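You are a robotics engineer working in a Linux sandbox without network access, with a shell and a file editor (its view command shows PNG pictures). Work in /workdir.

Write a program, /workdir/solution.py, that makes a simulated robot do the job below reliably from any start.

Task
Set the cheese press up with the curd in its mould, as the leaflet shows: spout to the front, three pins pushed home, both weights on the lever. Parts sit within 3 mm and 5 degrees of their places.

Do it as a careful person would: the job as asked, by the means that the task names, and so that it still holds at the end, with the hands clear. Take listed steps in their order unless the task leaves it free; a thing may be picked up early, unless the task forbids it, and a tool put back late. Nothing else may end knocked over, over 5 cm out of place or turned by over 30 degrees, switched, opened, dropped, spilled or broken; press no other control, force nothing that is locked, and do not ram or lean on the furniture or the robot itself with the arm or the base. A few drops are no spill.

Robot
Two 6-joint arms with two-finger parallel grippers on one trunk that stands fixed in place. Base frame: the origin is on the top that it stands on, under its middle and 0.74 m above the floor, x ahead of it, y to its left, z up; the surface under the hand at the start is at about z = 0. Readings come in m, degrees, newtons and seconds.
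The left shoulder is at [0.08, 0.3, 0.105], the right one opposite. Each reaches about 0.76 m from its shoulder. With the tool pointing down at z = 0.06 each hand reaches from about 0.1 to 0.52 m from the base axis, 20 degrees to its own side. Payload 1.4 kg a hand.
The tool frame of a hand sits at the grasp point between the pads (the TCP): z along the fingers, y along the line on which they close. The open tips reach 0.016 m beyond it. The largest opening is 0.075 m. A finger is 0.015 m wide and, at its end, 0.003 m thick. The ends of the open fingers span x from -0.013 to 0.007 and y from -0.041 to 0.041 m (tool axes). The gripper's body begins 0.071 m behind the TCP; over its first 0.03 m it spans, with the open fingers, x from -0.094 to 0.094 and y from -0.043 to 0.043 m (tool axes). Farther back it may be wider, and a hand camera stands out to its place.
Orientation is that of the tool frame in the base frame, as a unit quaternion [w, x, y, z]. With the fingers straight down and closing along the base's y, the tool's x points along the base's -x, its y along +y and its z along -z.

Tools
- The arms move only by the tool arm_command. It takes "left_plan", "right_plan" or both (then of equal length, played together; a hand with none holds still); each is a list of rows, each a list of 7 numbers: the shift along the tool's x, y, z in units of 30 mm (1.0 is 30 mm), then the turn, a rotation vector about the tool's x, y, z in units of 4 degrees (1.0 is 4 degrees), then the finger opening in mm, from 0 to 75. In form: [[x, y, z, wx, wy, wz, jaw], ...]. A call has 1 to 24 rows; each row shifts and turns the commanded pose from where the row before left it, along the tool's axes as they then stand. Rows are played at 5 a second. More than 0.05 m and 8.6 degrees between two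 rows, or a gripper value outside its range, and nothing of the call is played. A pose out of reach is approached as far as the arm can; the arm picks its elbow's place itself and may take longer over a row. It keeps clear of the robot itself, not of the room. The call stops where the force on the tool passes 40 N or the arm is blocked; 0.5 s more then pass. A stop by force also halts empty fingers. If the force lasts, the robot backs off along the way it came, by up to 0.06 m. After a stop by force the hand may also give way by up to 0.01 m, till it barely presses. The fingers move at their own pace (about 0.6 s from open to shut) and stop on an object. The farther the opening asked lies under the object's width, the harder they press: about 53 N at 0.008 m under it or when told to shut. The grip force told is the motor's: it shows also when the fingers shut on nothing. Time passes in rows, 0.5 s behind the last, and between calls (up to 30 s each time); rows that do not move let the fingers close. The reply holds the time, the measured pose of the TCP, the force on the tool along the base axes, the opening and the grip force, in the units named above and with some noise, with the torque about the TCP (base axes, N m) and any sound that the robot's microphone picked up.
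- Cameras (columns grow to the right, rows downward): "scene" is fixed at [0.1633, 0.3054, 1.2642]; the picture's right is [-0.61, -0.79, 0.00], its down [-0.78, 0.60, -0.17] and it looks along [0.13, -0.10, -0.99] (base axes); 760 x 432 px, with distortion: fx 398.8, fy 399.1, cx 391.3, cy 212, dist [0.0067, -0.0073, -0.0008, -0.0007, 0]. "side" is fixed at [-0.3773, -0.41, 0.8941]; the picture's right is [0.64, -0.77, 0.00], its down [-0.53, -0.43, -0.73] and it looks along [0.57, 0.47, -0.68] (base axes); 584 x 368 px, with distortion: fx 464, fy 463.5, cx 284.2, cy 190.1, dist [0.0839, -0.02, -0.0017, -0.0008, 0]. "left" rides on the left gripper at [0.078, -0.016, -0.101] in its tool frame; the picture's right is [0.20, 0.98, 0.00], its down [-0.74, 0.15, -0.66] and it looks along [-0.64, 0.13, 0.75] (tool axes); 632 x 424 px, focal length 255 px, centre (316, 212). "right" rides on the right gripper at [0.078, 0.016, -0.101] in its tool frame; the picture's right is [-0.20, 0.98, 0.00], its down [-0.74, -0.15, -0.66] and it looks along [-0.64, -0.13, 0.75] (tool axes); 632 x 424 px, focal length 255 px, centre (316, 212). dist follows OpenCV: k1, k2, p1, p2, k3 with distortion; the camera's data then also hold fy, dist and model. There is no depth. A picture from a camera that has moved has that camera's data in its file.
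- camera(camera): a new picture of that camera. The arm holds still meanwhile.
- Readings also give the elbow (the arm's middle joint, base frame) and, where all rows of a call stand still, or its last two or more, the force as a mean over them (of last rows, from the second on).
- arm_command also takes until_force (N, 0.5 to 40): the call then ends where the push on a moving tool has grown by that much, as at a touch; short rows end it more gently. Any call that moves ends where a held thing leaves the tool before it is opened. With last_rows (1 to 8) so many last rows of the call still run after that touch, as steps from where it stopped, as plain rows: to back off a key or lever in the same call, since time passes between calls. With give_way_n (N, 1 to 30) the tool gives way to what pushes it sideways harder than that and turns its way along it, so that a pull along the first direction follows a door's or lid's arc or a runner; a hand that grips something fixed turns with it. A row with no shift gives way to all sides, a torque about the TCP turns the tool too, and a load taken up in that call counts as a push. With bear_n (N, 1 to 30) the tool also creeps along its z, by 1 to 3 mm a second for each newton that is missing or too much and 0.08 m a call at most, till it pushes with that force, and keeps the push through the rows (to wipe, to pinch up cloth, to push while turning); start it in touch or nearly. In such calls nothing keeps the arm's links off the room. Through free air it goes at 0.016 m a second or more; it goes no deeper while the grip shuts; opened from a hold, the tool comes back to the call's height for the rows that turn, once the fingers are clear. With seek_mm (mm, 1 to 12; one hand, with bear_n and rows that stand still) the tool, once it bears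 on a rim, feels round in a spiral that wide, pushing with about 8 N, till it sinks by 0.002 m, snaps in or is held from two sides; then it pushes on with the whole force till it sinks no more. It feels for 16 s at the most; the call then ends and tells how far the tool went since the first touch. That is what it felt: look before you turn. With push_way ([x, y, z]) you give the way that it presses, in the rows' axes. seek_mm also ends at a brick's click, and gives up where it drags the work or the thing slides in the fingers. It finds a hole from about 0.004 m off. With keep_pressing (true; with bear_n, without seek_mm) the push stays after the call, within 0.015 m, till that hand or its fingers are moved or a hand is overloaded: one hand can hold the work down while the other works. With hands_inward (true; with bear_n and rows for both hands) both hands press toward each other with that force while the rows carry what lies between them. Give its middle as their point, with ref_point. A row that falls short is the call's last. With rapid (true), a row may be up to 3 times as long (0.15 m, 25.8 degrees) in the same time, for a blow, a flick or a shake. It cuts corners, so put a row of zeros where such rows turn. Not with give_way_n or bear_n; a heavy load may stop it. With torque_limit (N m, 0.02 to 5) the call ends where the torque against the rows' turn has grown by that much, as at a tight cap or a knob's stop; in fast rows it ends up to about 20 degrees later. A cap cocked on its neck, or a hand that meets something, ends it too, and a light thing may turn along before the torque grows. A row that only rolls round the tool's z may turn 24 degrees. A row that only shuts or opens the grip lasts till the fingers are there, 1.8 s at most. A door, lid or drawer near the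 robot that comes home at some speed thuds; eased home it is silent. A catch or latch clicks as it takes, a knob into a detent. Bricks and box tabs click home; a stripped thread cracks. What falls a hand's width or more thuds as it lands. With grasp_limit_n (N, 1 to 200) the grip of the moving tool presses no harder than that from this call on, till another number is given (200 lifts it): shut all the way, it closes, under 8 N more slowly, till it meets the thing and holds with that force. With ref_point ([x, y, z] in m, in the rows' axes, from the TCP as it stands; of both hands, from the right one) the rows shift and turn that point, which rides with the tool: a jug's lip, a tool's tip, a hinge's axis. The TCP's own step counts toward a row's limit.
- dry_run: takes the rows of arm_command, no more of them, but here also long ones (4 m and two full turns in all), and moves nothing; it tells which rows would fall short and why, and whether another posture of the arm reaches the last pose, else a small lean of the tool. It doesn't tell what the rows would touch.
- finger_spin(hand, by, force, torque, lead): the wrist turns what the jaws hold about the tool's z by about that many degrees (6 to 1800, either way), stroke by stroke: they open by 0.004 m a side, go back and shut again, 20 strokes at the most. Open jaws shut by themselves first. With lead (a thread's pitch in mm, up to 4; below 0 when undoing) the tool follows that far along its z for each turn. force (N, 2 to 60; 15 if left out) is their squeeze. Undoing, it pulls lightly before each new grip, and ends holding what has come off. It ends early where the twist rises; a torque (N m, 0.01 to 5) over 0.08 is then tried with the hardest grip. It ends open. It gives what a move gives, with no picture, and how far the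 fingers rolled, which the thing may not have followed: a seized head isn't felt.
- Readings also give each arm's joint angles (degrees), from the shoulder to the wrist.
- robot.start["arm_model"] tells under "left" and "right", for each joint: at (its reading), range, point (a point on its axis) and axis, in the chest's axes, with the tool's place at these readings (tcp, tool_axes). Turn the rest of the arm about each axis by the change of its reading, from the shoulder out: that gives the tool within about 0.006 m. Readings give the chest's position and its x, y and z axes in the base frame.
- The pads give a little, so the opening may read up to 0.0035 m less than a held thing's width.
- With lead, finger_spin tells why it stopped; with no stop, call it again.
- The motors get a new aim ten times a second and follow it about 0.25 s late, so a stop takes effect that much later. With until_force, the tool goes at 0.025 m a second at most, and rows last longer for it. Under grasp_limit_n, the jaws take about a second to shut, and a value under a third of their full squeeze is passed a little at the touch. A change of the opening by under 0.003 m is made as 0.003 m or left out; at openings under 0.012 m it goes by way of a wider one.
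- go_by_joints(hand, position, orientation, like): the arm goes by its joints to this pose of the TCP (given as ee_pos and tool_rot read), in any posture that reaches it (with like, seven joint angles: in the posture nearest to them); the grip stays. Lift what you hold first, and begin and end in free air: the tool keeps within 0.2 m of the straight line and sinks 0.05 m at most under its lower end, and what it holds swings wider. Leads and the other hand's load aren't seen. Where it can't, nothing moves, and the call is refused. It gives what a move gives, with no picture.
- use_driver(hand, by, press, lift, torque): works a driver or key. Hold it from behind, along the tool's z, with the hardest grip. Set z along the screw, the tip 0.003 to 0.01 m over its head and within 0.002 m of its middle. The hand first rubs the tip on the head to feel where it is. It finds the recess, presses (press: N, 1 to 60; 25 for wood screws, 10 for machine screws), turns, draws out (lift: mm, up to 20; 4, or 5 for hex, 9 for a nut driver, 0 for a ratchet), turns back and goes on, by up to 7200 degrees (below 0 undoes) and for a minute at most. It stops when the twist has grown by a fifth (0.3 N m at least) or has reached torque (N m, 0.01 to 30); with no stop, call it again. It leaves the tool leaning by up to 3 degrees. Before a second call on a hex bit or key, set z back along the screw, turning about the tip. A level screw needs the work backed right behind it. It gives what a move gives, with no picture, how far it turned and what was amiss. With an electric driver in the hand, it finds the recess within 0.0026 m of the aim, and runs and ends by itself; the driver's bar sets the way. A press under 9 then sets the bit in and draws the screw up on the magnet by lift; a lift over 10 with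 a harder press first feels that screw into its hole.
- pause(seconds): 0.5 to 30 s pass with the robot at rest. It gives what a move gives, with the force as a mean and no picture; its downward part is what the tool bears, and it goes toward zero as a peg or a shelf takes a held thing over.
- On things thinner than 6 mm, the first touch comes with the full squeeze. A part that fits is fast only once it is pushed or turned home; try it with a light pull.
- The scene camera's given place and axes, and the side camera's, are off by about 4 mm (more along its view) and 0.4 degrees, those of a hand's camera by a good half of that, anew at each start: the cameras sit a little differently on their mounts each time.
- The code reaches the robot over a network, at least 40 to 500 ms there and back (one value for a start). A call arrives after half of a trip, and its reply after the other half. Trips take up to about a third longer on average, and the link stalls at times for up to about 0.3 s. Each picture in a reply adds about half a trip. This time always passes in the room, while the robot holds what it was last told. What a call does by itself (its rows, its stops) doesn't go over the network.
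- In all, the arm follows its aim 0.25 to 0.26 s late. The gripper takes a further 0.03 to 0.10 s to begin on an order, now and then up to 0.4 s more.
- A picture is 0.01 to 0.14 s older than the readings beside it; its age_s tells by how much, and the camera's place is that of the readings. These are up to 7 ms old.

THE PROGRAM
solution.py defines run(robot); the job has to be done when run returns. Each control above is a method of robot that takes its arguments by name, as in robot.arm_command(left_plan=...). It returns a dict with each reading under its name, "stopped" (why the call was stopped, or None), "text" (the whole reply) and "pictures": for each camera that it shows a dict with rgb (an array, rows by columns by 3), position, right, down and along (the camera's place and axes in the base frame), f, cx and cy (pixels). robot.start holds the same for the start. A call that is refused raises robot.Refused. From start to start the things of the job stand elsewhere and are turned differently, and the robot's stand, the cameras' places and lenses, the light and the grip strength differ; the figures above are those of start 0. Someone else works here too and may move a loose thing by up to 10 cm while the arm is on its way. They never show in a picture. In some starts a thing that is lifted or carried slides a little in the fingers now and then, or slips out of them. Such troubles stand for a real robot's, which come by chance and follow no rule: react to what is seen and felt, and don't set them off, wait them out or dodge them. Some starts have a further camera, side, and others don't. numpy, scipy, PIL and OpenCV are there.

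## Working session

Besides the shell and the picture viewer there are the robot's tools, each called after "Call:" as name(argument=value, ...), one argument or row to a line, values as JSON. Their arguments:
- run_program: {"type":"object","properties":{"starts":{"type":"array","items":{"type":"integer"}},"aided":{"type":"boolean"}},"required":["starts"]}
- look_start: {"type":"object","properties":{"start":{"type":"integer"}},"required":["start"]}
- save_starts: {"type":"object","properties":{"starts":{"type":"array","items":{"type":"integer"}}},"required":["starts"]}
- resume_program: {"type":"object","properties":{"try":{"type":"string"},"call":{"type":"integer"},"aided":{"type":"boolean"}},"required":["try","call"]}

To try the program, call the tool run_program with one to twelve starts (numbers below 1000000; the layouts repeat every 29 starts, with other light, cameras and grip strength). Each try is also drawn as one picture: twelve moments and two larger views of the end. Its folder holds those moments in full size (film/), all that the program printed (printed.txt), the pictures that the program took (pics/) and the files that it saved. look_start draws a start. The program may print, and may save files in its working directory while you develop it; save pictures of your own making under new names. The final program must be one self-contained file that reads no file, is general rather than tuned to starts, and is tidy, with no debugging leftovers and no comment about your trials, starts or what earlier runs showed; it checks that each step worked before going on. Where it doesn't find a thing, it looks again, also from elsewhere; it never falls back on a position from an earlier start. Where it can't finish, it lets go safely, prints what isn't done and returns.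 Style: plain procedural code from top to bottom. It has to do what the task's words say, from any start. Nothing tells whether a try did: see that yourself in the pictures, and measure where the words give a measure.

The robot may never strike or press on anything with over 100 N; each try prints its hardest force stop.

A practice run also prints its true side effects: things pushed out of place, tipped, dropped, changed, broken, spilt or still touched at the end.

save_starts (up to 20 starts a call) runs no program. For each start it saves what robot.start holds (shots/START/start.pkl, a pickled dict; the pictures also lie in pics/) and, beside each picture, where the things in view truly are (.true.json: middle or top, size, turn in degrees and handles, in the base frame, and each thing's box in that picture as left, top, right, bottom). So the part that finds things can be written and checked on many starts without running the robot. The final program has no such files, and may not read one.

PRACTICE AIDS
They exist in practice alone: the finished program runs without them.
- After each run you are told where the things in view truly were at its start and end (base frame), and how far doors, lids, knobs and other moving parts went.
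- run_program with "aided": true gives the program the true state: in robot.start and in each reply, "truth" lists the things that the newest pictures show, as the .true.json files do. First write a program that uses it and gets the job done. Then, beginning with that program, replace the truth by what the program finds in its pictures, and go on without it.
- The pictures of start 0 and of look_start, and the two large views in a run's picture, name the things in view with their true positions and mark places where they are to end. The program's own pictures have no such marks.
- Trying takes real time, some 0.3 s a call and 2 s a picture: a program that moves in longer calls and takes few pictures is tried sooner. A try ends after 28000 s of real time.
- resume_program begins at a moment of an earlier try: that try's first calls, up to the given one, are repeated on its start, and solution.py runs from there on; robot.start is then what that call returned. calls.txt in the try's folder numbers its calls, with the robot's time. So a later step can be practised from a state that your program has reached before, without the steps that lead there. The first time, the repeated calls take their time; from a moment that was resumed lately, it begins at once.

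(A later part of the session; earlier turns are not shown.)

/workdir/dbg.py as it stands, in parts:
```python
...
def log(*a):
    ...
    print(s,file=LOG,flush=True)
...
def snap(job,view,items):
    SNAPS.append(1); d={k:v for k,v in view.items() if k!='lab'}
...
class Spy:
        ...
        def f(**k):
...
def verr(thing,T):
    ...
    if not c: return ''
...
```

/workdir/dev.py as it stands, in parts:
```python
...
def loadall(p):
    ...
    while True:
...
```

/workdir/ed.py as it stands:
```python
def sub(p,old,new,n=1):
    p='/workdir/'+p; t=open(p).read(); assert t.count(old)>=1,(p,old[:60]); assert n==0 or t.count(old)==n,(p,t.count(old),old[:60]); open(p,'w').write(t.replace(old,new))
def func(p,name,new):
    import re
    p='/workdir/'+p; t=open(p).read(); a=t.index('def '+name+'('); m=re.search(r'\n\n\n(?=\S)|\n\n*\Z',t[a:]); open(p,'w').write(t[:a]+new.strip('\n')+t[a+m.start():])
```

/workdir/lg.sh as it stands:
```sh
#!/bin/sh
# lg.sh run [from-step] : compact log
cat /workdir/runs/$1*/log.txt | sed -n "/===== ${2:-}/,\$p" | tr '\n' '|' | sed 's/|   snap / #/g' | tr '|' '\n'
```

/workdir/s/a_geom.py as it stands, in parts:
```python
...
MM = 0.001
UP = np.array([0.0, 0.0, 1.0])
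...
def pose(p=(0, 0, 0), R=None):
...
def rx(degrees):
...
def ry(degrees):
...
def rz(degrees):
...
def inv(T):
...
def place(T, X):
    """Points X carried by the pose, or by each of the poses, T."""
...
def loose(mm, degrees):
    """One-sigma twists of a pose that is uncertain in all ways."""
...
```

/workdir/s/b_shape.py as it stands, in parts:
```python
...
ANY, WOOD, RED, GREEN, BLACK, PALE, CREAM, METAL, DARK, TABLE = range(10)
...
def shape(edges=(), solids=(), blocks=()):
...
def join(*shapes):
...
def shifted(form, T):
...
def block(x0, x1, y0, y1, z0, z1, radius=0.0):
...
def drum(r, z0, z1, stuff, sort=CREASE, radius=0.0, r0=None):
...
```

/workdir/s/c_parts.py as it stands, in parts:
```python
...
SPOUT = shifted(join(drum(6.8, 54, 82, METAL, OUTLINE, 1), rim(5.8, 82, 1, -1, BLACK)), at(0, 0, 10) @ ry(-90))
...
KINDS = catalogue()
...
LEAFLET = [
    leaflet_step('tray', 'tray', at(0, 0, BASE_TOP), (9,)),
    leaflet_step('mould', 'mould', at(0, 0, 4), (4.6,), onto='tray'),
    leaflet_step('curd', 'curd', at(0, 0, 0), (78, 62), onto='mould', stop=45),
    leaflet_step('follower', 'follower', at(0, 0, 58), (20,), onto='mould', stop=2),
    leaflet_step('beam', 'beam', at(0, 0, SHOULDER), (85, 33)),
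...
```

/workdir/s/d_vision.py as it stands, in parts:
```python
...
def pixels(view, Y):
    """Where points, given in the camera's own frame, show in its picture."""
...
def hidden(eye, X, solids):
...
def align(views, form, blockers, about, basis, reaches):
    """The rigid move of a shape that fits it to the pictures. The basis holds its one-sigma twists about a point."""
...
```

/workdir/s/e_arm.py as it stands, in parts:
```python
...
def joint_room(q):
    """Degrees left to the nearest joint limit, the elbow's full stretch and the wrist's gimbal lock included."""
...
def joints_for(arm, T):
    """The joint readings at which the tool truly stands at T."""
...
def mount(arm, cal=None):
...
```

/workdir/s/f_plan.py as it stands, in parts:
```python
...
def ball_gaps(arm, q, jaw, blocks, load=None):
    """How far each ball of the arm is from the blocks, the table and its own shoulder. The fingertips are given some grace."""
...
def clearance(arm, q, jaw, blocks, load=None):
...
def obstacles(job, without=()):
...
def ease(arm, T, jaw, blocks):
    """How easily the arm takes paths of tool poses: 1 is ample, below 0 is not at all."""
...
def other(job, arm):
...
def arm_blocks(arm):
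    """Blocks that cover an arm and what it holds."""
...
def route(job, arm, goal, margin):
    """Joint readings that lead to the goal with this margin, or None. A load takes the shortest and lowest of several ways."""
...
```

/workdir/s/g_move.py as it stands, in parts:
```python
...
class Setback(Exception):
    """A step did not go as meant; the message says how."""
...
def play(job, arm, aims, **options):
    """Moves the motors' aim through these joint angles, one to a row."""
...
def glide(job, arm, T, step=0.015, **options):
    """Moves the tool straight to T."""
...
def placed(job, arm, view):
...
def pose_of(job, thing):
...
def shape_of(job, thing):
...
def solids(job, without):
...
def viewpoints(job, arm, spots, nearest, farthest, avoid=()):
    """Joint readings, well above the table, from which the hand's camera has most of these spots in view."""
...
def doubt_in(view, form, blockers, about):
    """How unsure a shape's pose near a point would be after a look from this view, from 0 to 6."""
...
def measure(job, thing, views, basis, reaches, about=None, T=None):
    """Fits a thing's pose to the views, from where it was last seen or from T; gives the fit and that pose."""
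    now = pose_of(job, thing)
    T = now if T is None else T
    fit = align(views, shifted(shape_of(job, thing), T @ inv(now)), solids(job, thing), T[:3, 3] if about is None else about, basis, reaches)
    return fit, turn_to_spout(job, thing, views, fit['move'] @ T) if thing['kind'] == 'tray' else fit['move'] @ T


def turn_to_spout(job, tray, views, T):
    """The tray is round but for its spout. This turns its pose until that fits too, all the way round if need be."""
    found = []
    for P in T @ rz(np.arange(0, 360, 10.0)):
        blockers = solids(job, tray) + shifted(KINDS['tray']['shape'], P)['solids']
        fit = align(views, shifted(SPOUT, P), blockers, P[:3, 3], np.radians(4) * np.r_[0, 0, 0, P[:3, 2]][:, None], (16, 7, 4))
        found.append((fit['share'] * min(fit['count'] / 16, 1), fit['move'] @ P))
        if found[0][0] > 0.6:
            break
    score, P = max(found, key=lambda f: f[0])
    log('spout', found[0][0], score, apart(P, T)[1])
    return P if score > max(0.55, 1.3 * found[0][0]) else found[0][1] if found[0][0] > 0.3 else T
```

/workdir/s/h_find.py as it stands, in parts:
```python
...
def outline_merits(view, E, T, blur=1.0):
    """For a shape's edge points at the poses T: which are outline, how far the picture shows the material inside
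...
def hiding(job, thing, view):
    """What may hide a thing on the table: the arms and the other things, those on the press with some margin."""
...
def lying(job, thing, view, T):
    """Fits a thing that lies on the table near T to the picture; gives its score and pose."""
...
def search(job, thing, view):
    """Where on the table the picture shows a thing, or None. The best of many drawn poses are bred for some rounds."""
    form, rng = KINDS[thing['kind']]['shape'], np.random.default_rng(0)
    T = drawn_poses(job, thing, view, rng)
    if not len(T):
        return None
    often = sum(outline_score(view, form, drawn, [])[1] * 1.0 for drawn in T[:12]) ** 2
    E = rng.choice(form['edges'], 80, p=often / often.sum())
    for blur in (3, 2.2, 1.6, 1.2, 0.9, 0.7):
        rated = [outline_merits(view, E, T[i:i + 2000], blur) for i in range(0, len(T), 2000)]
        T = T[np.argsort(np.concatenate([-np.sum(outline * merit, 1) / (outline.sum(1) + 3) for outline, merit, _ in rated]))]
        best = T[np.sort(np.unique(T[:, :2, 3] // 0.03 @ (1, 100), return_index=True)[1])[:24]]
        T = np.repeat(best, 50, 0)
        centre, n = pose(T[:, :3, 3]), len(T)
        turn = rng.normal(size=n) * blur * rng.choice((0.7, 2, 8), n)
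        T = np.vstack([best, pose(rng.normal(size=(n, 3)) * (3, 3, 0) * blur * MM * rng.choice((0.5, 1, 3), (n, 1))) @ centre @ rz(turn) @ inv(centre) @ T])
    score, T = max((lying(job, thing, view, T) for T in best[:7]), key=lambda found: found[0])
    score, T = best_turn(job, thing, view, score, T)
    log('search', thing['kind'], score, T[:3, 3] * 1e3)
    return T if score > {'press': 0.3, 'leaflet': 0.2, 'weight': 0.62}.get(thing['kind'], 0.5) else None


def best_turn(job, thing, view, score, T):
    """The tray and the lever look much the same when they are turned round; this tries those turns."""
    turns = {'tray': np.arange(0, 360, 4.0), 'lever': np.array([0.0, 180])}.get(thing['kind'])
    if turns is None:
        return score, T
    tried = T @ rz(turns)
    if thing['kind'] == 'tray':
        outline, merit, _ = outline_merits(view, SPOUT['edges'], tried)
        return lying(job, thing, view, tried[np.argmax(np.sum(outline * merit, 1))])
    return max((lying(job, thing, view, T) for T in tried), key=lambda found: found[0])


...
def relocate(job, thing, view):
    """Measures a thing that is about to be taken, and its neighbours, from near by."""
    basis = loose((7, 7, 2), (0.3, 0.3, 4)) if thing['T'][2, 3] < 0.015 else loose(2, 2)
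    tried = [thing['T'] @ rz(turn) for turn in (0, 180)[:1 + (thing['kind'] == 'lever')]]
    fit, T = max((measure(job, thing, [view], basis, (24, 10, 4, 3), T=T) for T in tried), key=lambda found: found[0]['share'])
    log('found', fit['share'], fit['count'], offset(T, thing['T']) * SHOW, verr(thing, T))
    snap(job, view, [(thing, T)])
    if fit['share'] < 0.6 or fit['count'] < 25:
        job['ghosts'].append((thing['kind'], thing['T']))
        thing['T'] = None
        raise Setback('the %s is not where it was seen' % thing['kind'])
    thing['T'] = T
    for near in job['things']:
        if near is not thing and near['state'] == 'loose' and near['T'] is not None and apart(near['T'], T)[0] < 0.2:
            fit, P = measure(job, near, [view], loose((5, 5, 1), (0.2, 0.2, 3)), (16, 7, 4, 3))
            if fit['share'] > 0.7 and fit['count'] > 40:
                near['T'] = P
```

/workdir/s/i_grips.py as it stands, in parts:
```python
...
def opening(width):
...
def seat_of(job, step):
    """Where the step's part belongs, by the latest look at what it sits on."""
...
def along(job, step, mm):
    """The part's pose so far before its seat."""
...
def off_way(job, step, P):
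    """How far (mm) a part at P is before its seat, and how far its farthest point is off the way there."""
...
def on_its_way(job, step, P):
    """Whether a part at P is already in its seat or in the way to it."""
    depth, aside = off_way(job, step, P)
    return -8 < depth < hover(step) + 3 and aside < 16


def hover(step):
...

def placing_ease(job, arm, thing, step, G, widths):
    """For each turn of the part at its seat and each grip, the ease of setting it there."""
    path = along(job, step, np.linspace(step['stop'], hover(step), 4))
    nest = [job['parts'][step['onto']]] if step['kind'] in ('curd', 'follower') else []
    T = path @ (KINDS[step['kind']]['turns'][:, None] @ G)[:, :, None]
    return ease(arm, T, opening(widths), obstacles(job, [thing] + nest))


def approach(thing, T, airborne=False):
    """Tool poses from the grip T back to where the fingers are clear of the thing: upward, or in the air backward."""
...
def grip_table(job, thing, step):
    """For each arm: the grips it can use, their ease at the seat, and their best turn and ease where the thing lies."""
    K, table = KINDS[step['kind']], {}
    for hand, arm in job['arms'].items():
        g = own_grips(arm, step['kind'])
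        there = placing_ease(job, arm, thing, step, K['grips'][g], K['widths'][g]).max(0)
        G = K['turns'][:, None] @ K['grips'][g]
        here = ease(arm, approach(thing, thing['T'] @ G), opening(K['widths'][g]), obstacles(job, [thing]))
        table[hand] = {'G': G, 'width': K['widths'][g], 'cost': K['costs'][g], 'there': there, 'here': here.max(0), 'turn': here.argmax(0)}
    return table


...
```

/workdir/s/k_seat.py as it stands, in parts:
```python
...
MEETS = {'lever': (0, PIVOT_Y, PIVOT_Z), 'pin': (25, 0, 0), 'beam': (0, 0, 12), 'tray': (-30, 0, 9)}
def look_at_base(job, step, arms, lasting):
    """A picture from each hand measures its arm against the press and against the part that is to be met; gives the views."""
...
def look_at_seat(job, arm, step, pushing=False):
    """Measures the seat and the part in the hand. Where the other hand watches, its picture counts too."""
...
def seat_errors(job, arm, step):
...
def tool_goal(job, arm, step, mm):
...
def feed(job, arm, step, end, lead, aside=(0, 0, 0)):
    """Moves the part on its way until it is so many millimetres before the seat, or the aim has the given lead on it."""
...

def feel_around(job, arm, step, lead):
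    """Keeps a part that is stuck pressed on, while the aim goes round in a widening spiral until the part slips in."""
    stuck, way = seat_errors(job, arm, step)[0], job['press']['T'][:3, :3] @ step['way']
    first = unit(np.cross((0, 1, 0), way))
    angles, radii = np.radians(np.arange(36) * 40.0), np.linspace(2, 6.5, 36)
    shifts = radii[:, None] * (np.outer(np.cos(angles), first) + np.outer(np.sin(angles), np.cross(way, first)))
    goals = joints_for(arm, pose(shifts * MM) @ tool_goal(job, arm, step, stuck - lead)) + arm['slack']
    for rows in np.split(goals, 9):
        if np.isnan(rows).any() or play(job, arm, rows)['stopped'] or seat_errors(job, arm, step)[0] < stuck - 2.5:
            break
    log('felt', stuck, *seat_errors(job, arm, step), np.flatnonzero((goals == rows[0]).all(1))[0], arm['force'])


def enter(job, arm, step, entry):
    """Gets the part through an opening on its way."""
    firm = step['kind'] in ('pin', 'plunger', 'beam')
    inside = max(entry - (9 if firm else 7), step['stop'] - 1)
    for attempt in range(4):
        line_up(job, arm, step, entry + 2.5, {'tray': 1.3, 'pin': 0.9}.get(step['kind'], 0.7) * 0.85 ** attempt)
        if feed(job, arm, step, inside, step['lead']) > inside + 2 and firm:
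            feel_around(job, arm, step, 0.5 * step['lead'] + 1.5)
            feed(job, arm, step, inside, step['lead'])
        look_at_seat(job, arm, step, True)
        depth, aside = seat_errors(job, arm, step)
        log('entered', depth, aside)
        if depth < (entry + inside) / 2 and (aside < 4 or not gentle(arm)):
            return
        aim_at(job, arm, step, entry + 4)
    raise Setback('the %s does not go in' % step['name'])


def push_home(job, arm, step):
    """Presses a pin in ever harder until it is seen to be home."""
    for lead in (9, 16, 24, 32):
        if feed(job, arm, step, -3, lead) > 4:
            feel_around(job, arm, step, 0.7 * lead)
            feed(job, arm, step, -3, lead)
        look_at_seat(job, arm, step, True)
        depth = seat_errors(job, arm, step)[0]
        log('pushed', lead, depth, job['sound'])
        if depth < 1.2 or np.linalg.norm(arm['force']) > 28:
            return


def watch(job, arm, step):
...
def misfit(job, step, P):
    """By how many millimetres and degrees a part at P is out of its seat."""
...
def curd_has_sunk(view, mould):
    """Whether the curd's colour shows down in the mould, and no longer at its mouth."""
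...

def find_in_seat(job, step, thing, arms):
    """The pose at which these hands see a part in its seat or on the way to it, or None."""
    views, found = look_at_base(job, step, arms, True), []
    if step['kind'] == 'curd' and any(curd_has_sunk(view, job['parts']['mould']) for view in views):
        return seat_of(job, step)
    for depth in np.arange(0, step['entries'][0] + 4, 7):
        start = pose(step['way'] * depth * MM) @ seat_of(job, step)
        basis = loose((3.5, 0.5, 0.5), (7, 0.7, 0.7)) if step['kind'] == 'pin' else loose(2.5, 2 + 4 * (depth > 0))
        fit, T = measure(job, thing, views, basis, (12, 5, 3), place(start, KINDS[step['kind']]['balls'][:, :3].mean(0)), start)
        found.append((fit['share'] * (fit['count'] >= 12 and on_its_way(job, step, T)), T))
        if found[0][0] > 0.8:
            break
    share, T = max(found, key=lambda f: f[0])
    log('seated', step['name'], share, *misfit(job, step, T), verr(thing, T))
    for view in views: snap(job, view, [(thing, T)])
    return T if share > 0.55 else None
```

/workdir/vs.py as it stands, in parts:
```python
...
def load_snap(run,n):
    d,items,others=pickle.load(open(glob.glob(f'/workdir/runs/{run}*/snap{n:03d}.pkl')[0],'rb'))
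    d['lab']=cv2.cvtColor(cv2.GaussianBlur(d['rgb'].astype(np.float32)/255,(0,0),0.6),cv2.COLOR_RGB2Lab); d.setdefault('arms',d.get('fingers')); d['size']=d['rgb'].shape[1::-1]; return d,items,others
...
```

```bash
cd /workdir; sed -i 's|runs/$1\*/log.txt|runs/$1/log.txt|' lg.sh; for r in 030_start0 030_start1 030_start10 030_start11; do echo $r; ./lg.sh $r tray | grep -A1 '^spout' | grep -v '^--' | paste - - | awk '$4>15' | sed 's/\[[^]]*\] E/ E/' | cut -c1-100| head -14; done; ./lg.sh 030_start0 follower | grep 'onto' | cut -c1-90 | sed -n '1p;$p'; export OMP_NUM_THREADS=1; python3 vs.py v/a.png 030_start1 330 4 2 3 6 7 && python3 vs.py v/b.png 030_start0 330 4 136 137 138 139 && python3 -c "
import cv2,numpy as np; cv2.imwrite('v/a.png',np.vstack([cv2.imread('v/a.png'),cv2.imread('v/b.png')]))"
```

```text
030_start0
in hand 0.76 233 1.80  E[3.5 3.0 -1.5 y-0.0] #2	spout 0.46 0.46 1.10
in hand 0.73 477 1.80  E[7.1 2.3 -0.4 y0.4] #4 #5	spout 0.60 0.60 0.01
in hand 0.75 489 1.80  E[7.7 2.1 -0.5 y0.2] #6 #7	spout 0.55 0.55 0.02
in hand 0.75 479 1.80  E[7.2 2.4 -0.7 y0.2] #8 #9	spout 0.48 0.48 0.10
in hand 0.76 488 1.80  E[7.5 2.2 -0.6 y0.4] #10 #11	spout 0.67 0.67 0.05
onto 0.80 140  E[7.5 2.1 0.2 y0.7] #16	spout 0.65 0.65 0.01
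onto 0.69 279  E[7.5 2.1 0.2 y0.7] #18 #19	spout 0.74 0.74 0.03
onto 0.72 292  E[7.5 2.1 0.1 y0.7] #22 #23	spout 0.78 0.78 0.07
onto 0.71 287  E[7.5 2.2 0.1 y0.6] #26 #27	spout 0.74 0.74 0.07
onto 0.71 288  E[7.5 2.2 0.0 y0.5] #30 #31	spout 0.71 0.71 0.02
onto 0.79 308  E[7.4 2.2 0.0 y0.3] #34 #35	spout 0.58 0.58 0.24
onto 0.70 156  E[7.2 3.5 0.0 y-0.2] #80 #81	spout 0.70 0.70 0.25
onto 0.85 184  E[7.2 2.9 0.0 y0.8] #84	spout 0.00 0.23 120.25
onto 0.79 147  E[7.3 2.0 0.2 y0.7] #88	spout 0.79 0.79 0.03
030_start1
spout 0.14 0.88 57.98	spout 0.14 0.88 58.12
in hand 0.89 289 1.30  E[-3.8 -6.0 -1.0 y-54.6] #2	spout 0.25 0.64 2.92
in hand 0.84 270 1.30  E[6.9 -2.4 -1.1 y-0.2] #3	spout 0.07 0.09 98.97
found 0.89 306  E[6.5 -1.6 0.2 y-1.4] #4	spout 0.33 0.46 116.47
near 0.71 489  E[7.3 -0.6 -0.9 y-0.3]	spout 0.34 0.68 160.00
spout 0.56 0.62 160.04	in hand 0.82 250 2.60  E[6.0 -1.8 0.9 y0.3] #5
spout 0.23 0.70 119.96	spout 0.46 0.75 179.61
in hand 0.73 227 1.70  E[26.8 7.8 0.2 y64.6] #6	spout 0.33 0.67 67.88
in hand 0.82 469 1.70  E[14.9 -15.8 -1.1 y72.4] #7 #8	spout 0.22 0.60 97.32
spout 0.06 0.60 170.98	in hand 0.77 222 1.70  E[32.2 -7.4 -0.8 y-10.2] #9
spout 0.01 0.70 63.47	in hand 0.77 223 1.70  E[22.3 15.3 -0.6 y-44.1] #10
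spout 0.03 0.73 136.76	found 0.82 252  E[4.5 -0.6 0.0 y-0.1] #11
spout 0.20 0.75 120.06	spout 0.27 0.68 133.46
in hand 0.66 208 2.00  E[13.2 22.4 -0.2 y-66.3] #13	spout 0.08 0.56 125.97
030_start10
in hand 0.78 246 2.60  E[4.2 -1.4 -2.4 y0.7] #2	spout 0.22 0.50 7.22
spout 0.51 0.64 84.70	seated tray 0.83 0.66 0.55 E[4.0 -2.3 -0.6 y-0.4] #18 #19
spout 0.00 0.36 122.17	onto 0.77 140  E[4.1 -2.0 0.2 y-0.4] #22
spout 0.00 0.19 150.02	onto 0.91 240  E[4.3 -2.2 -0.3 y-0.5] #90 #91
spout 0.26 0.38 151.21	onto 0.85 159  E[4.4 -2.2 -0.1 y-0.5] #122 #123
030_start11
in hand 0.88 290 1.10  E[-0.4 13.3 0.3 y-0.5] #2	spout 0.31 0.62 17.47
in hand 0.91 303 1.00  E[-1.8 18.3 0.1 y20.3] #3	spout 0.13 0.70 21.72
found 0.85 264  E[-0.5 13.1 0.2 y-1.4] #4	spout 0.36 0.36 0.03
found 0.87 264  E[-0.3 14.5 0.5 y1.0] #5	spout 0.56 0.56 0.02
near 0.78 491  E[0.6 14.8 -0.1 y0.7]	spout 0.61 0.61 0.30
spout 0.00 0.27 178.73	onto 0.80 189  E[1.3 13.8 -0.7 y-0.9] #124 #125
onto 0.80 118 [0.4 0.5 0.3 -0.0 0.0 0.0] E[6.7 2.7 0.5] #112
onto 0.94 173 [0.4 0.3 0.0 -0.0 0.0 0.0] E[6.4 3.2 1.2] #138
```

View /workdir/v/a.png

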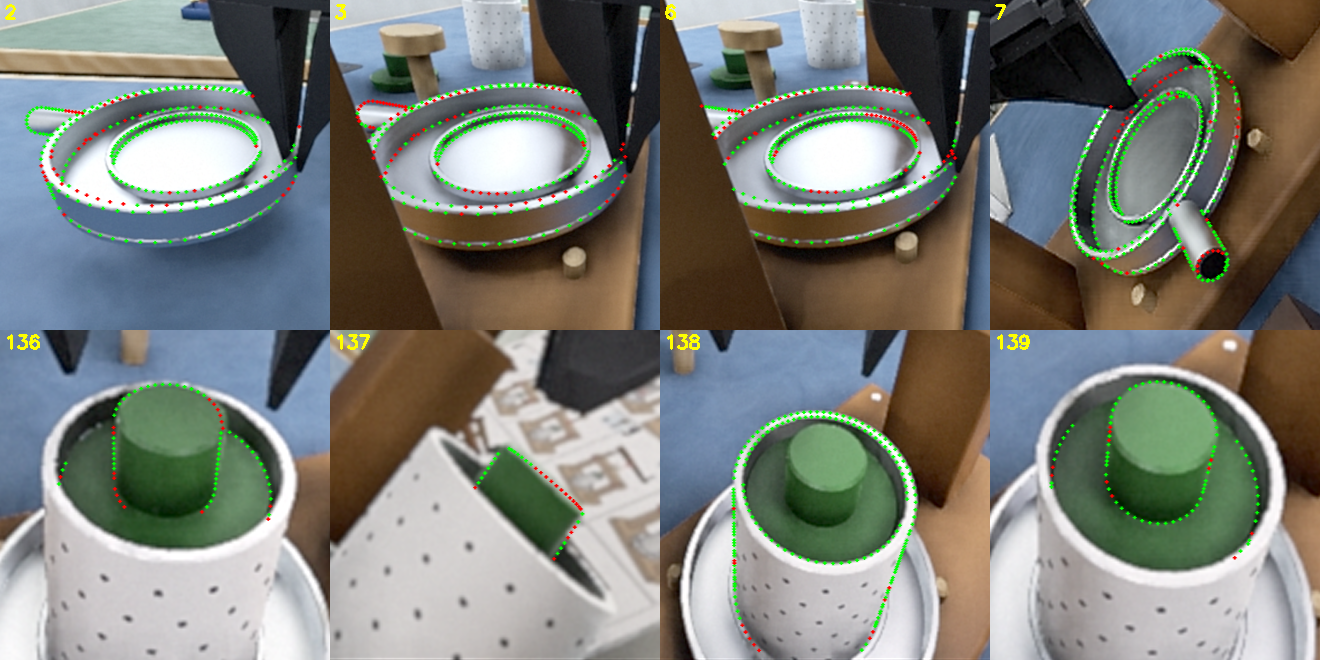

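```bash
cd /workdir; sed -i "s|runs/{run}\*/snap|runs/{run}/snap|" vs.py; export OMP_NUM_THREADS=1; python3 vs.py v/a.png 030_start1 330 4 2 6 7 8 && echo ok
```

```text
ok
```

View /workdir/v/a.png

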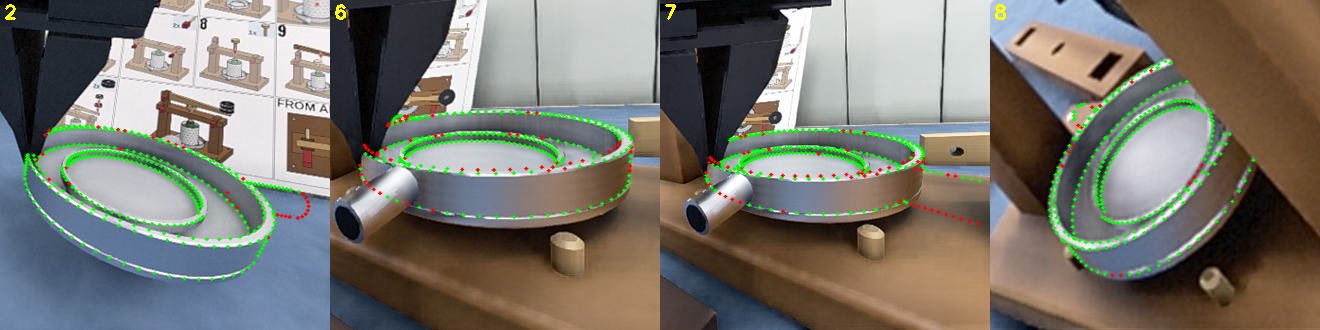

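```bash
cd /workdir; export OMP_NUM_THREADS=1; cat > /tmp/a.py <<'F'
exec(open('vs.py').read().split("if __name__")[0])
import re,subprocess
turns=np.arange(0,360,4.0)
for run in ('028_start0','028_start8','030_start0','030_start1','030_start10','030_start11'):
    out=[]
    for l in subprocess.run(['./lg.sh',run,'tray'],capture_output=True,text=True).stdout.split('===== curd')[0].split('\n'):
        m=re.search(r'^(found|in hand|seated tray|onto).* y(-?[\d.]+)\] #(\d+)(?: #(\d+))?',l)
        if not m or abs(float(m[2]))>2 or (len(out)>7 and m[1] in('in hand','onto')): continue
        for n in filter(None,m.groups()[2:]):
            v,items,others=load_snap(run,int(n))
            if items[0][0]!='tray': continue
            T=items[0][1]; bl=[p for k,P in others for p in shifted(KINDS[k]['shape'],P)['solids']]+v['arms']
            ring=[p for p in shifted(KINDS['tray']['shape'],T)['solids']]
            X=SPOUT['edges']; outline,merit,behind=outline_merits(v,X,T@rz(turns))
            pts=place(T@rz(turns),X[:,:3]); Y=place(inv(v['T']),pts); uv=pixels(v,Y); ins=(uv>0).all(-1)&(uv<v['size']).all(-1)
            sh=outline&ins&~hidden(v['T'][:3,3],pts.reshape(-1,3),bl+shifted(drum(55,0,18,ANY),T)['solids']).reshape(ins.shape)
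            s=(merit*sh).sum(1)/np.maximum(sh.sum(1),0.4*outline.sum(1))
            out.append('%s%s %.2f/%.2f(%.1f)'%(m[1][0],n,s[[0,1,-1]].max(),s[4:-3].max(),sh[0].sum()/outline[0].sum()))
    print(run,' | '.join(out))
F
python3 /tmp/a.py
```

```text
028_start0 f1 0.32/0.11(0.5) | i3 0.24/0.20(0.6) | i4 0.25/0.12(0.5) | i5 0.08/0.19(1.0) | i6 0.30/0.13(0.5) | i7 0.08/0.15(1.0) | i8 0.28/0.13(0.5) | i9 0.08/0.13(1.0) | s16 0.00/0.07(0.0) | s17 0.08/0.12(1.0)
028_start8 f1 0.43/0.08(0.8) | f2 0.44/0.06(0.7) | i3 0.41/0.22(0.6) | i4 0.28/0.10(0.6) | i5 0.27/0.18(0.6) | i6 0.11/0.23(1.0) | i7 0.34/0.21(0.6) | i8 0.10/0.17(1.0) | s17 0.36/0.10(0.7) | s18 0.09/0.36(1.0)
030_start0 f1 0.32/0.13(0.5) | i2 0.33/0.07(0.6) | i3 0.33/0.09(0.5) | i4 0.27/0.11(0.6) | i5 0.08/0.17(1.0) | i6 0.25/0.16(0.6) | i7 0.07/0.19(0.9) | i8 0.25/0.09(0.6) | i9 0.10/0.14(0.8) | s12 0.00/0.08(0.0) | s13 0.10/0.13(0.8)
030_start1 f1 0.60/0.09(0.6) | i3 0.00/0.14(0.2) | f4 0.38/0.09(0.7) | i5 0.33/0.19(1.0) | f11 0.43/0.07(0.8) | f12 0.29/0.11(0.8) | i17 0.44/0.11(0.7) | i18 0.43/0.11(0.7) | i19 0.09/0.25(0.8) | f24 0.19/0.19(0.4) | f25 0.15/0.16(0.5)
030_start10 f1 0.54/0.06(0.7) | i2 0.47/0.12(0.6) | i4 0.33/0.19(0.5) | i5 0.07/0.23(1.0) | i6 0.36/0.20(0.3) | i7 0.08/0.21(1.0) | i8 0.36/0.25(0.3) | i9 0.11/0.20(1.0) | s18 0.37/0.13(0.5) | s19 0.08/0.16(1.0)
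030_start11 f1 0.54/0.05(0.6) | i2 0.07/0.16(0.2) | f4 0.56/0.13(0.7) | f5 0.49/0.11(0.6) | i6 0.13/0.20(0.3) | i7 0.17/0.21(0.3) | i8 0.14/0.21(0.2) | i9 0.09/0.13(0.9) | s16 0.18/0.16(0.1) | s17 0.12/0.15(0.7)
```

```bash
cd /workdir; export OMP_NUM_THREADS=1; cat > /tmp/e.py <<'F'
from ed import *
func('s/g_move.py','turn_to_spout','''
def turn_to_spout(job, tray, views, T):
    """The tray is round but for its spout. This turns its pose until that fits too."""
    blockers = solids(job, tray) + shifted(KINDS['tray']['shape'], T)['solids']
    fit = align(views, shifted(SPOUT, T), blockers, T[:3, 3], np.radians(4) * np.r_[0, 0, 0, T[:3, 2]][:, None], (16, 7, 4))
    return fit['move'] @ T if fit['share'] * min(fit['count'] / 16, 1) > 0.4 else T
''')
func('s/h_find.py','best_turn','''
def spout_first(view, T, blockers):
    """A tray's pose on the table, turned to where the picture shows its spout."""
    tried = T @ rz(np.arange(0, 360, 4.0))
    outline, merit, _ = outline_merits(view, SPOUT['edges'], tried)
    X = place(tried, SPOUT['edges'][:, :3]).reshape(-1, 3)
    shown = outline & ~hidden(view['T'][:3, 3], X, blockers + shifted(drum(55, 0, 18, ANY), T)['solids']).reshape(outline.shape)
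    scores = (merit * shown).sum(1) / np.maximum(shown.sum(1), 0.4 * outline.sum(1))
    return tried[np.argmax(scores)] if scores.max() > max(0.15, 1.6 * scores[[-1, 0, 1]].max()) else T


def best_turn(job, thing, view, score, T):
    """The tray and the lever look much the same when they are turned round; this tries those turns."""
    if thing['kind'] == 'tray':
        return lying(job, thing, view, spout_first(view, T, []))
    if thing['kind'] == 'lever':
        return max((score, T), lying(job, thing, view, T @ rz(180)), key=lambda found: found[0])
    return score, T
''')
sub('s/h_find.py',"""    log('found', fit['share']""","""    if thing['kind'] == 'tray':
        T = turn_to_spout(job, thing, [view], spout_first(view, T, hiding(job, thing, view)))
    log('found', fit['share']""")
func('s/k_seat.py','find_in_seat','''
def find_in_seat(job, step, thing, arms):
    """The pose at which these hands see a part in its seat or on the way to it, or None.
    It is taken to be guided by its seat, unless the pictures show much more of it somewhere else."""
    views, middle = look_at_base(job, step, arms, True), KINDS[step['kind']]['balls'][:, :3].mean(0)
    if step['kind'] == 'curd' and any(curd_has_sunk(view, job['parts']['mould']) for view in views):
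        return seat_of(job, step)
    along_way = np.abs(step['way'])
    guided = loose(0.7 + 1.8 * along_way, 0.7 + (7 if step['kind'] == 'pin' else 1) * along_way)
    tries, found = [(0, guided, 1.15), (0, loose(2.5, 2), 1)] + [(depth, loose(2.5, 6), 0.95) for depth in np.arange(7, step['entries'][0] + 4, 7)], []
    for depth, basis, favour in tries:
        start = pose(step['way'] * depth * MM) @ seat_of(job, step)
        fit, T = measure(job, thing, views, basis, (12, 5, 3), place(start, middle), start)
        found.append((favour * fit['share'] * (fit['count'] >= 12 and on_its_way(job, step, T)), T))
        if max(share for share, _ in found) > 0.9:
            break
    share, T = max(found, key=lambda f: f[0])
    log('seated', step['name'], np.array([f[0] for f in found[:4]]) * 100, *misfit(job, step, T), verr(thing, T))
    for view in views: snap(job, view, [(thing, T)])
    return T if share > 0.55 else None
''')
sub('s/i_grips.py',"""def placing_ease(job, arm, thing, step, G, widths):""",'''def nest(job, step):
    """The mould, for a part that goes into it: the fingers are kept off that by how they grip."""
    return [job['parts']['mould']] if step['onto'] == 'mould' else []


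def placing_ease(job, arm, thing, step, G, widths):''')
sub('s/i_grips.py',"""    nest = [job['parts'][step['onto']]] if step['kind'] in ('curd', 'follower') else []
""","")
sub('s/i_grips.py',"obstacles(job, [thing] + nest))","obstacles(job, [thing] + nest(job, step)))")
sub('s/i_grips.py',"""        here = ease(arm, approach(thing, thing['T'] @ G), opening(K['widths'][g]), obstacles(job, [thing]))""",
"""        blocks = obstacles(job, [thing] + nest(job, step) * on_its_way(job, step, thing['T']))
        here = ease(arm, approach(thing, thing['T'] @ G), opening(K['widths'][g]), blocks)""")
sub('s/i_grips.py',"return -8 < depth < hover(step) + 3 and aside < 16","return bool(-8 < depth < hover(step) + 3 and aside < 16)")
F
PYTHONPATH=. python3 /tmp/e.py; ./lg.sh 030_start10 'right pin' | grep 'seated.*pin\|release\|felt\|entered\|pushed\|SETB\|===\|^stop\|^found\|^grip\|view from' | cut -c1-110 | head -64
```

```text
===== right pin
grip pin right 0.60 False 25.00 [-31.6 0.0 11.5]
found 0.98 100 [-2.7 3.3 -0.5 0.1 -0.1 0.9] E[3.5 -1.6 -1.2 y0.7] #187
entered 45.67 1.79
felt 8.44 4.77 4.31 0 [-1.7 -1.2 -0.3]
pushed 9 1.26 None
pushed 16 1.53 None
pushed 24 1.76 None
pushed 32 2.06 None
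release 6.87 5.41
seated right pin 0.22 9.06 0.81 E[-3.5 -2.9 -1.6 y-0.7] #214
view from left 120 2.54
seated right pin 0.84 1.13 7.97 E[6.0 -3.4 -1.0 y0.6] #216
SETBACK the right pin is not in its seat
grip pin right 0.89 False 30.00 [-32.5 0.0 11.4]
found 0.96 49 [-0.7 0.0 1.6 0.9 -1.2 -0.6] E[5.2 -3.4 0.6 y-0.1] #217
view from left 1 4.79
pushed 9 0.84 None
release 0.94 1.64
seated right pin 0.88 1.34 3.90 E[4.9 -2.4 -0.2 y-0.8] #235 #236
===== plunger
grip plunger left 0.99 False 30.00 [2.7 -4.8 73.4]
found 1.00 120 [-0.3 -0.6 0.3 0.0 -0.1 -0.1] E[3.5 -1.2 1.0] #237
view from right 120 2.69
entered 37.22 0.91
release 0.69 0.80
===== lever
grip lever left 0.59 True 45.00 [-0.0 52.8 19.3]
found 0.91 121 [-2.1 4.8 -2.4 0.2 0.0 0.0] E[4.3 1.5 -2.9 y0.2] #269
stop -1.00 0.69 False
grip lever left 0.58 False 35.00 [0.0 -53.7 20.1]
found 0.88 102 [-0.1 1.7 -3.9 0.2 0.0 0.0] E[3.2 -0.8 -4.4 y0.3] #272
view from right 19 1.43
entered 35.17 3.45
entered 34.94 2.79
entered 35.09 3.40
entered 35.04 4.36
SETBACK the lever does not go in
view from right 17 1.19
entered 35.45 5.50
entered 35.21 3.91
entered 35.22 4.27
entered 27.92 2.54
release -0.88 3.00
===== lever pin
grip pin right 0.65 True 0.00 [-27.0 0.0 11.0]
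found 0.98 107 [-2.6 3.2 -1.6 -0.1 0.1 0.0] E[3.8 -2.4 -1.6 y0.5] #367
stop -1.00 0.56 False
grip pin left 0.64 False 25.00 [-31.6 0.0 12.0]
found 0.00 0 [0.0 0.0 0.0 0.0 0.0 0.0] E[-28.4 38.2 0.0 y-13.0] #370
SETBACK the pin is not where it was seen
grip pin left 0.64 False 25.00 [-31.6 0.0 12.0]
found 0.93 100 [-0.4 -3.6 -2.6 -0.1 -0.1 -0.7] E[3.9 -5.4 -2.6 y-0.3] #371
view from right 120 2.73
entered 41.62 1.61
pushed 9 0.27 None
release 0.67 2.10
seated lever pin 0.90 1.78 3.76 E[4.8 -1.8 0.1 y0.2] #384 #385
===== first weight
grip weight left 0.58 False 30.00 [-2.8 4.8 19.9]
found 1.00 103 [1.3 1.8 -0.6 0.0 -0.0 -0.0] E[3.2 -4.1 -2.9] #386
view from right 120 3.82
entered 33.91 0.87
release 1.42 0.87
```

```bash
cd /workdir; export OMP_NUM_THREADS=1; ./lg.sh 030_start10 'right pin' | sed -n '/^entered 45.67/,/^release/p' | head -34| cut -c1-100; ./lg.sh 030_start10 'lever$' | sed -n '/view from right 19/,/^entered 34.94/p' | grep -v ^sight | head -22 | cut -c1-110
```

```text
entered 45.67 1.79
feed 35.67 35.18 1.39 [0.2 0.3 -0.2 0.4 0.9 0.2] [-0.5 -0.9 -2.2] None
feed 25.67 25.30 2.18 [0.2 1.0 -0.7 0.7 1.0 -0.1] [-0.1 -1.1 -0.8] None
feed 15.67 16.14 2.12 [0.2 0.5 -0.5 0.5 1.2 0.2] [-2.0 -1.9 -2.6] None
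feed 5.67 9.17 2.63 [0.3 -0.6 -0.8 0.6 1.6 0.5] [-5.1 2.2 3.5] None
feed -1.83 8.44 5.27 [0.6 -1.0 -1.6 0.8 3.1 0.5] [-10.3 -2.1 1.6] None
felt 8.44 4.77 4.31 0 [-1.7 -1.2 -0.3]
feed -3 -1.07 3.63 [0.3 0.3 -1.7 0.5 1.5 0.3] [-0.6 3.3 1.0] None
feed -4.93 -1.49 4.01 [0.4 -0.0 -1.9 0.6 1.8 0.4] [-3.1 -0.1 -0.5] None
feed -6.44 -1.84 4.38 [0.4 -0.2 -2.0 0.6 2.0 0.4] [-2.7 3.7 3.0] None
feed -7.61 -2.11 4.59 [0.4 -0.3 -2.1 0.6 2.1 0.3] [-5.3 -1.5 -0.8] None
feed -8.61 -2.47 4.67 [0.5 -0.8 -2.0 0.6 2.2 0.3] [-6.3 3.4 2.2] None
sight right 0.88 142 3.74 [1.6 -2.0 0.2 0.1 -0.3 -0.1]
onto 0.88 113 [-0.2 0.3 -0.5 0.0 0.0 -0.0] E[4.1 -2.9 -0.3 y0.1] #203
in hand 0.81 26 15.00 [-0.6 -0.2 0.4 0.2 -0.2 -0.5] E[4.6 -2.2 -4.0 y0.0] #204
pushed 9 1.26 None
feed -3 0.47 5.82 [0.5 1.9 -2.1 0.7 2.3 0.9] [-1.8 0.2 -0.2] None
feed -6.47 -0.39 6.03 [0.5 1.4 -2.5 0.6 2.4 0.9] [-6.5 -2.1 0.4] None
feed -9.08 -0.82 5.98 [0.6 1.1 -2.4 0.8 2.7 0.8] [-7.6 -1.6 0.8] None
feed -11.26 -1.40 6.73 [0.7 0.9 -2.7 0.7 3.2 0.8] [-10.3 -3.4 0.6] None
feed -12.86 -1.43 7.03 [0.7 0.9 -2.7 0.7 3.4 0.8] [-11.1 -1.3 2.0] None
feed -14.43 -1.57 7.13 [0.8 0.9 -2.5 0.8 3.6 0.8] [-10.4 -2.0 1.8] None
feed -15.86 -1.80 7.81 [0.9 0.6 -3.0 0.8 3.9 0.8] [-11.5 -0.1 4.9] None
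feed -17.06 -1.73 8.06 [0.9 0.6 -2.9 0.9 4.1 0.9] [-13.0 -2.1 2.8] None
feed -18.33 -1.77 8.40 [1.0 0.5 -3.1 0.9 4.3 0.8] [-13.7 -2.5 2.8] None
sight right 0.84 137 3.74 [1.1 -0.9 -0.4 -0.1 -0.3 -0.2]
onto 0.94 121 [0.3 0.1 -0.7 0.0 0.0 -0.0] E[4.4 -2.7 -1.0 y0.1] #205
in hand 0.93 28 15.00 [-0.4 -0.1 0.1 0.1 0.0 -0.1] E[4.7 -1.8 -5.8 y0.3] #206
pushed 16 1.53 None
feed -3 2.57 6.68 [0.6 2.8 -2.2 0.7 2.6 0.9] [-0.1 2.6 3.1] None
feed -8.57 0.99 6.99 [0.7 2.0 -2.6 0.9 3.0 0.9] [-8.2 -0.4 2.3] None
feed -12.55 0.59 7.79 [0.8 2.0 -2.7 0.9 3.7 0.9] [-11.4 -2.1 3.9] None
feed -16.14 -0.36 8.17 [1.0 1.5 -2.7 0.8 4.2 1.0] [-13.5 -0.8 4.3] None
feed -18.78 -0.66 8.59 [1.0 1.1 -2.8 0.8 4.6 1.0] [-12.4 3.6 7.5] None
view from right 19 1.43
travel right 28.00 5 100 0
in hand 0.89 326 13.20 [-1.5 -0.0 0.6 -0.1 0.7 -0.1] E[4.6 -2.1 0.0 y0.5] #275 #276
in hand 0.91 330 13.20 [-0.1 0.0 0.3 -0.1 0.0 0.0] E[5.0 -2.3 0.1 y0.2] #277 #278
line up 36.13 2.61 [2.4 -0.0 -0.4 0.0 -0.2 0.1]
in hand 0.90 331 13.20 [0.1 -0.0 -0.3 0.0 -0.1 -0.0] E[4.3 -2.7 0.9 y0.2] #279 #280
line up 35.59 1.11 [0.8 0.0 0.4 -0.0 -0.1 0.1]
in hand 0.93 339 13.20 [0.1 0.0 0.3 -0.1 0.0 0.0] E[4.2 -2.9 1.0 y0.1] #281 #282
line up 35.71 1.99 [1.6 -0.1 0.4 0.2 -0.4 -0.0]
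in hand 0.90 330 13.20 [0.5 -0.0 -0.7 0.1 -0.1 -0.0] E[4.4 -3.1 0.6 y0.0] #283 #284
line up 35.03 1.66 [0.7 0.1 -0.6 -0.2 0.0 -0.1]
feed 27 33.88 4.18 [-0.2 0.5 2.2 -1.4 0.1 -0.3] [0.9 -4.6 1.9] None
in hand 0.92 340 13.20 [-1.3 0.1 1.2 0.1 0.1 -0.1] E[4.7 -2.6 0.7 y0.7] #285 #286
entered 35.17 3.45
in hand 0.90 324 13.20 [0.5 -0.1 -0.6 -0.1 0.1 0.0] E[5.3 -2.8 0.3 y0.1] #287 #288
line up 34.51 2.33 [1.7 -0.1 0.6 0.3 -0.3 0.0]
in hand 0.92 335 13.20 [0.2 -0.0 0.1 -0.1 0.0 0.1] E[4.3 -3.2 0.8 y0.5] #289 #290
line up 35.04 1.84 [1.1 0.0 -0.7 -0.0 -0.1 0.4]
in hand 0.92 336 13.20 [0.3 -0.0 -0.0 -0.1 0.0 0.0] E[4.7 -2.5 1.0 y0.1] #291 #292
line up 35.33 1.97 [1.0 -0.0 -1.6 0.1 0.0 -0.0]
in hand 0.92 334 13.20 [0.6 -0.0 -0.8 0.1 -0.1 0.0] E[4.0 -3.3 1.0 y-0.2] #293 #294
line up 35.16 1.49 [-0.9 0.0 0.6 -0.1 -0.1 -0.3]
```

```bash
cd /workdir; export OMP_NUM_THREADS=1; grep -h "^seated.*pin" runs/030_start11/log.txt | cut -c1-80; cat > /tmp/e.py <<'F'
from ed import *
func('s/k_seat.py','feel_around','''
def feel_around(job, arm, step, lead):
    """Keeps a part that is stuck pressed on, while the aim circles ever wider round the way until the part slips in.
    The lever has a slot to find, so it only sways."""
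    stuck, way = seat_errors(job, arm, step)[0], step['way']
    across = np.cross(way, (0, 1, 0)) if step['kind'] != 'lever' else np.array([1.0, 0, 0])
    angles, radii = np.radians(np.arange(48) * 30.0), np.linspace(2, 7, 48)
    shifts = radii[:, None] * (np.outer(-np.cos(angles), across) + np.outer(np.sin(angles), (0, step['kind'] != 'lever', 0)))
    goals = joints_for(arm, pose(shifts * MM) @ tool_goal(job, arm, step, stuck - lead)) + arm['slack']
    for rows in np.split(goals, 12):
        if np.isnan(rows).any() or play(job, arm, rows)['stopped'] or seat_errors(job, arm, step)[0] < stuck - 2.2:
            break
    log('felt', stuck, *seat_errors(job, arm, step), np.flatnonzero((goals == rows[0]).all(1))[0], arm['force'])
''')
sub('s/k_seat.py',"np.outer(-np.cos(angles), across)","np.outer(np.cos(angles), -across)")
sub('s/k_seat.py',"firm = step['kind'] in ('pin', 'plunger', 'beam')","firm = step['kind'] in ('pin', 'plunger', 'beam', 'lever')")
func('s/k_seat.py','line_up','''
def lead_error(job, arm, step):
    """How far (mm) the held part is off its way, mainly at the end that goes in first."""
    P, seat = pose_of(job, arm['holds']), along(job, step, 0)
    aside = off_way(job, step, P)[1]
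    if step['kind'] not in ('pin', 'lever'):
        return aside
    tip = MM * np.array((39, 0, 0) if step['kind'] == 'pin' else (0, 136, 10))
    return max(np.linalg.norm((place(P, tip) - place(seat, tip))[[1, 2] if step['kind'] == 'pin' else [0]]) / MM, aside / 3)


def line_up(job, arm, step, mm, within, tries=4):
    """Corrects and looks until the part is seen to stand in line with its seat. Play in the joints shows only in pictures."""
    for _ in range(tries):
        if seat_errors(job, arm, step)[1] > 16:
            raise Setback('the %s has shifted in the fingers' % step['name'])
        for _ in range(4):
            glide(job, arm, tool_goal(job, arm, step, mm))
            if lead_error(job, arm, step) < 0.7 * within and abs(seat_errors(job, arm, step)[0] - mm) < 1:
                break
        look_at_seat(job, arm, step)
        log('line up', *seat_errors(job, arm, step), lead_error(job, arm, step))
        if lead_error(job, arm, step) < within:
            break
    arm['slack'] = arm['aim'] - joints_for(arm, tool_goal(job, arm, step, seat_errors(job, arm, step)[0]))
''')
func('s/k_seat.py','push_home','''
def push_home(job, arm, step):
    """Presses a pin in ever harder until it is seen to be home."""
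    for lead, near in ((9, 1.2), (16, 2.5), (24, 3), (32, 3)):
        if feed(job, arm, step, -3, lead) > 4:
            feel_around(job, arm, step, 0.7 * lead)
            feed(job, arm, step, -3, lead)
        look_at_seat(job, arm, step, True)
        depth = seat_errors(job, arm, step)[0]
        log('pushed', lead, depth, job['sound'])
        if depth < near or np.linalg.norm(arm['force']) > 28:
            return
''')
F
PYTHONPATH=. python3 /tmp/e.py; cat > /tmp/a.py <<'F'
exec(open('dev.py').read())
R=loadall('runs/030_start10/route.pkl'); c0=pickle.load(open('runs/030_start10/job_right_pin.pkl','rb'))[1]
step=LEAFLET[6]
for c,job,h,goal,p in R:
    if c>c0 and job['arms'][h]['holds']: break
arm=job['arms'][h]; arm['q']=goal; arm['turn']=np.eye(4); w=other(job,arm); print(h,goal.round())
ahead = arm_blocks(dict(arm, q=joints_for(arm, tool_goal(job, arm, step, step['stop']))))
spot = place(pose_of(job, arm['holds']), MM * np.array(MEETS['pin']))
for near,far in((.12,.36),(.36,.45),(.45,.55)):
    t=time.time(); q=viewpoints(job,w,spot[None],near,far,ahead); 
    forms=[(shape_of(job,s),solids(job,s)) for s in (arm['holds'],job['parts']['beam'])]
    r=[[doubt_in(placed(job,dict(w,q=j),dict(w['lens'])),f,b,spot) for f,b in forms] for j in q[:100]]
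    print(near,far,len(q),sorted(np.round(r,1).tolist(),key=sum)[:3],time.time()-t)
F
python3 /tmp/a.py
```

```text
seated left pin 0.91 0.59 0.51 E[0.7 13.5 -0.2 y0.5]
seated right pin 0.90 0.74 1.80 E[1.3 13.2 0.0 y-0.5]
seated lever pin 0.89 1.80 4.35 E[-0.2 13.5 -0.1 y0.2]
seated lever pin 0.91 2.14 6.56 E[-0.6 13.9 0.2 y-0.3]
seated lever pin 0.84 1.27 2.63 E[0.3 13.2 0.4 y-0.1]
right [  79.   33.   60.   79.  112. -100.]
0.12 0.36 0 [] 0.9873051643371582
0.36 0.45 0 [] 0.1348099708557129
0.45 0.55 0 [] 0.1430959701538086
```

```bash
cd /workdir; export OMP_NUM_THREADS=1; cat >> /tmp/a.py <<'F'
spots=spot[None]
bearing, slant, roll, pan, tilt, distance = np.random.default_rng(0).uniform((0, 95, -70, -18, -32, .12), (360, 165, 70, 18, -8, .4), (30000, 6)).T
camera = pose(spots.mean(0)) @ rz(bearing) @ rx(slant) @ pose(np.outer(distance, -UP)) @ rz(roll) @ ry(pan) @ rx(tilt)
q = joints_for(w, camera @ inv(mount(w))); ok=joint_room(q)>5; print(ok.sum()); q=q[ok]
for name,bl in (('obst',obstacles(job)),('arm',arm_blocks(arm)),('ahead',ahead),('above',block(-2000, 2000, -2000, 2000, 0, 70)['blocks'])):
    g=ball_gaps(w,q,75,bl); print(name,(g.min(1)>.035).sum(),(g.min(1)>.025).sum(),np.bincount(g.argmin(1)).argsort()[::-1][:4]-g.shape[1])
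print(np.histogram(bearing[ok],12,(0,360))[0],np.histogram(slant[ok],7)[0],np.histogram(distance[ok],7)[0])
F
python3 /tmp/a.py | tail -6
```

```text
3575
obst 2237 2619 [ -81 -102  -20 -100]
arm 20 46 [-20  -4 -35  -1]
ahead 2 7 [ -4 -20  -3  -5]
above 3420 3486 [ -81  -20  -14 -102]
[ 678 1080  908  510  134   25    5    2    2    5   23  203] [546 673 731 618 492 328 187] [1260  931  730  456  157   35    6]
```

```bash
cd /workdir; export OMP_NUM_THREADS=1; cat > /tmp/e.py <<'F'
from ed import *
func('s/g_move.py','viewpoints','''
def viewpoints(job, arm, spots, nearest, farthest, avoid=()):
    """Joint readings, well above the table, from which the hand's camera has most of these spots in view: first squarely, then askance."""
    rng, found = np.random.default_rng(0), []
    blocks = obstacles(job) + arm_blocks(other(job, arm)) + block(-2000, 2000, -2000, 2000, 0, 70)['blocks'] + list(avoid)
    for rolled, panned, lowered, margin in ((70, 18, -8, 33 * MM), (130, 44, 8, 28 * MM), (130, 44, 8, 28 * MM)):
        bearing, slant, roll, pan, tilt, distance = rng.uniform((0, 92, -rolled, -panned, -33, nearest), (360, 165, rolled, panned, lowered, farthest), (30000, 6)).T
        camera = pose(spots.mean(0)) @ rz(bearing) @ rx(slant) @ pose(np.outer(distance, -UP)) @ rz(roll) @ ry(pan) @ rx(tilt)
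        q = joints_for(arm, camera @ inv(mount(arm)))
        Y = np.einsum('nmi,nij->nmj', spots - camera[:, None, :3, 3], camera[:, :3, :3])
        shown = (np.abs(Y[..., 0]) < 1.1 * Y[..., 2]) & (Y[..., 1] > -0.75 * Y[..., 2]) & (Y[..., 1] < 0.2 * Y[..., 2])
        q = q[(joint_room(q) > 5) & (shown.mean(1) > 0.6)][:2000]
        found += list(q[clearance(arm, q, 75, blocks) > margin])
        if len(found) > 100:
            break
    return np.reshape(found, (-1, 6))
''')
F
PYTHONPATH=. python3 /tmp/e.py; python3 /tmp/a.py | head -3
```

```text
right [  79.   33.   60.   79.  112. -100.]
0.12 0.36 20 [[2.2, 0.6], [2.3, 0.8], [2.4, 0.7]] 4.690646409988403
0.36 0.45 116 [[2.8, 0.4], [2.9, 0.6], [3.1, 0.4]] 6.614538192749023
```

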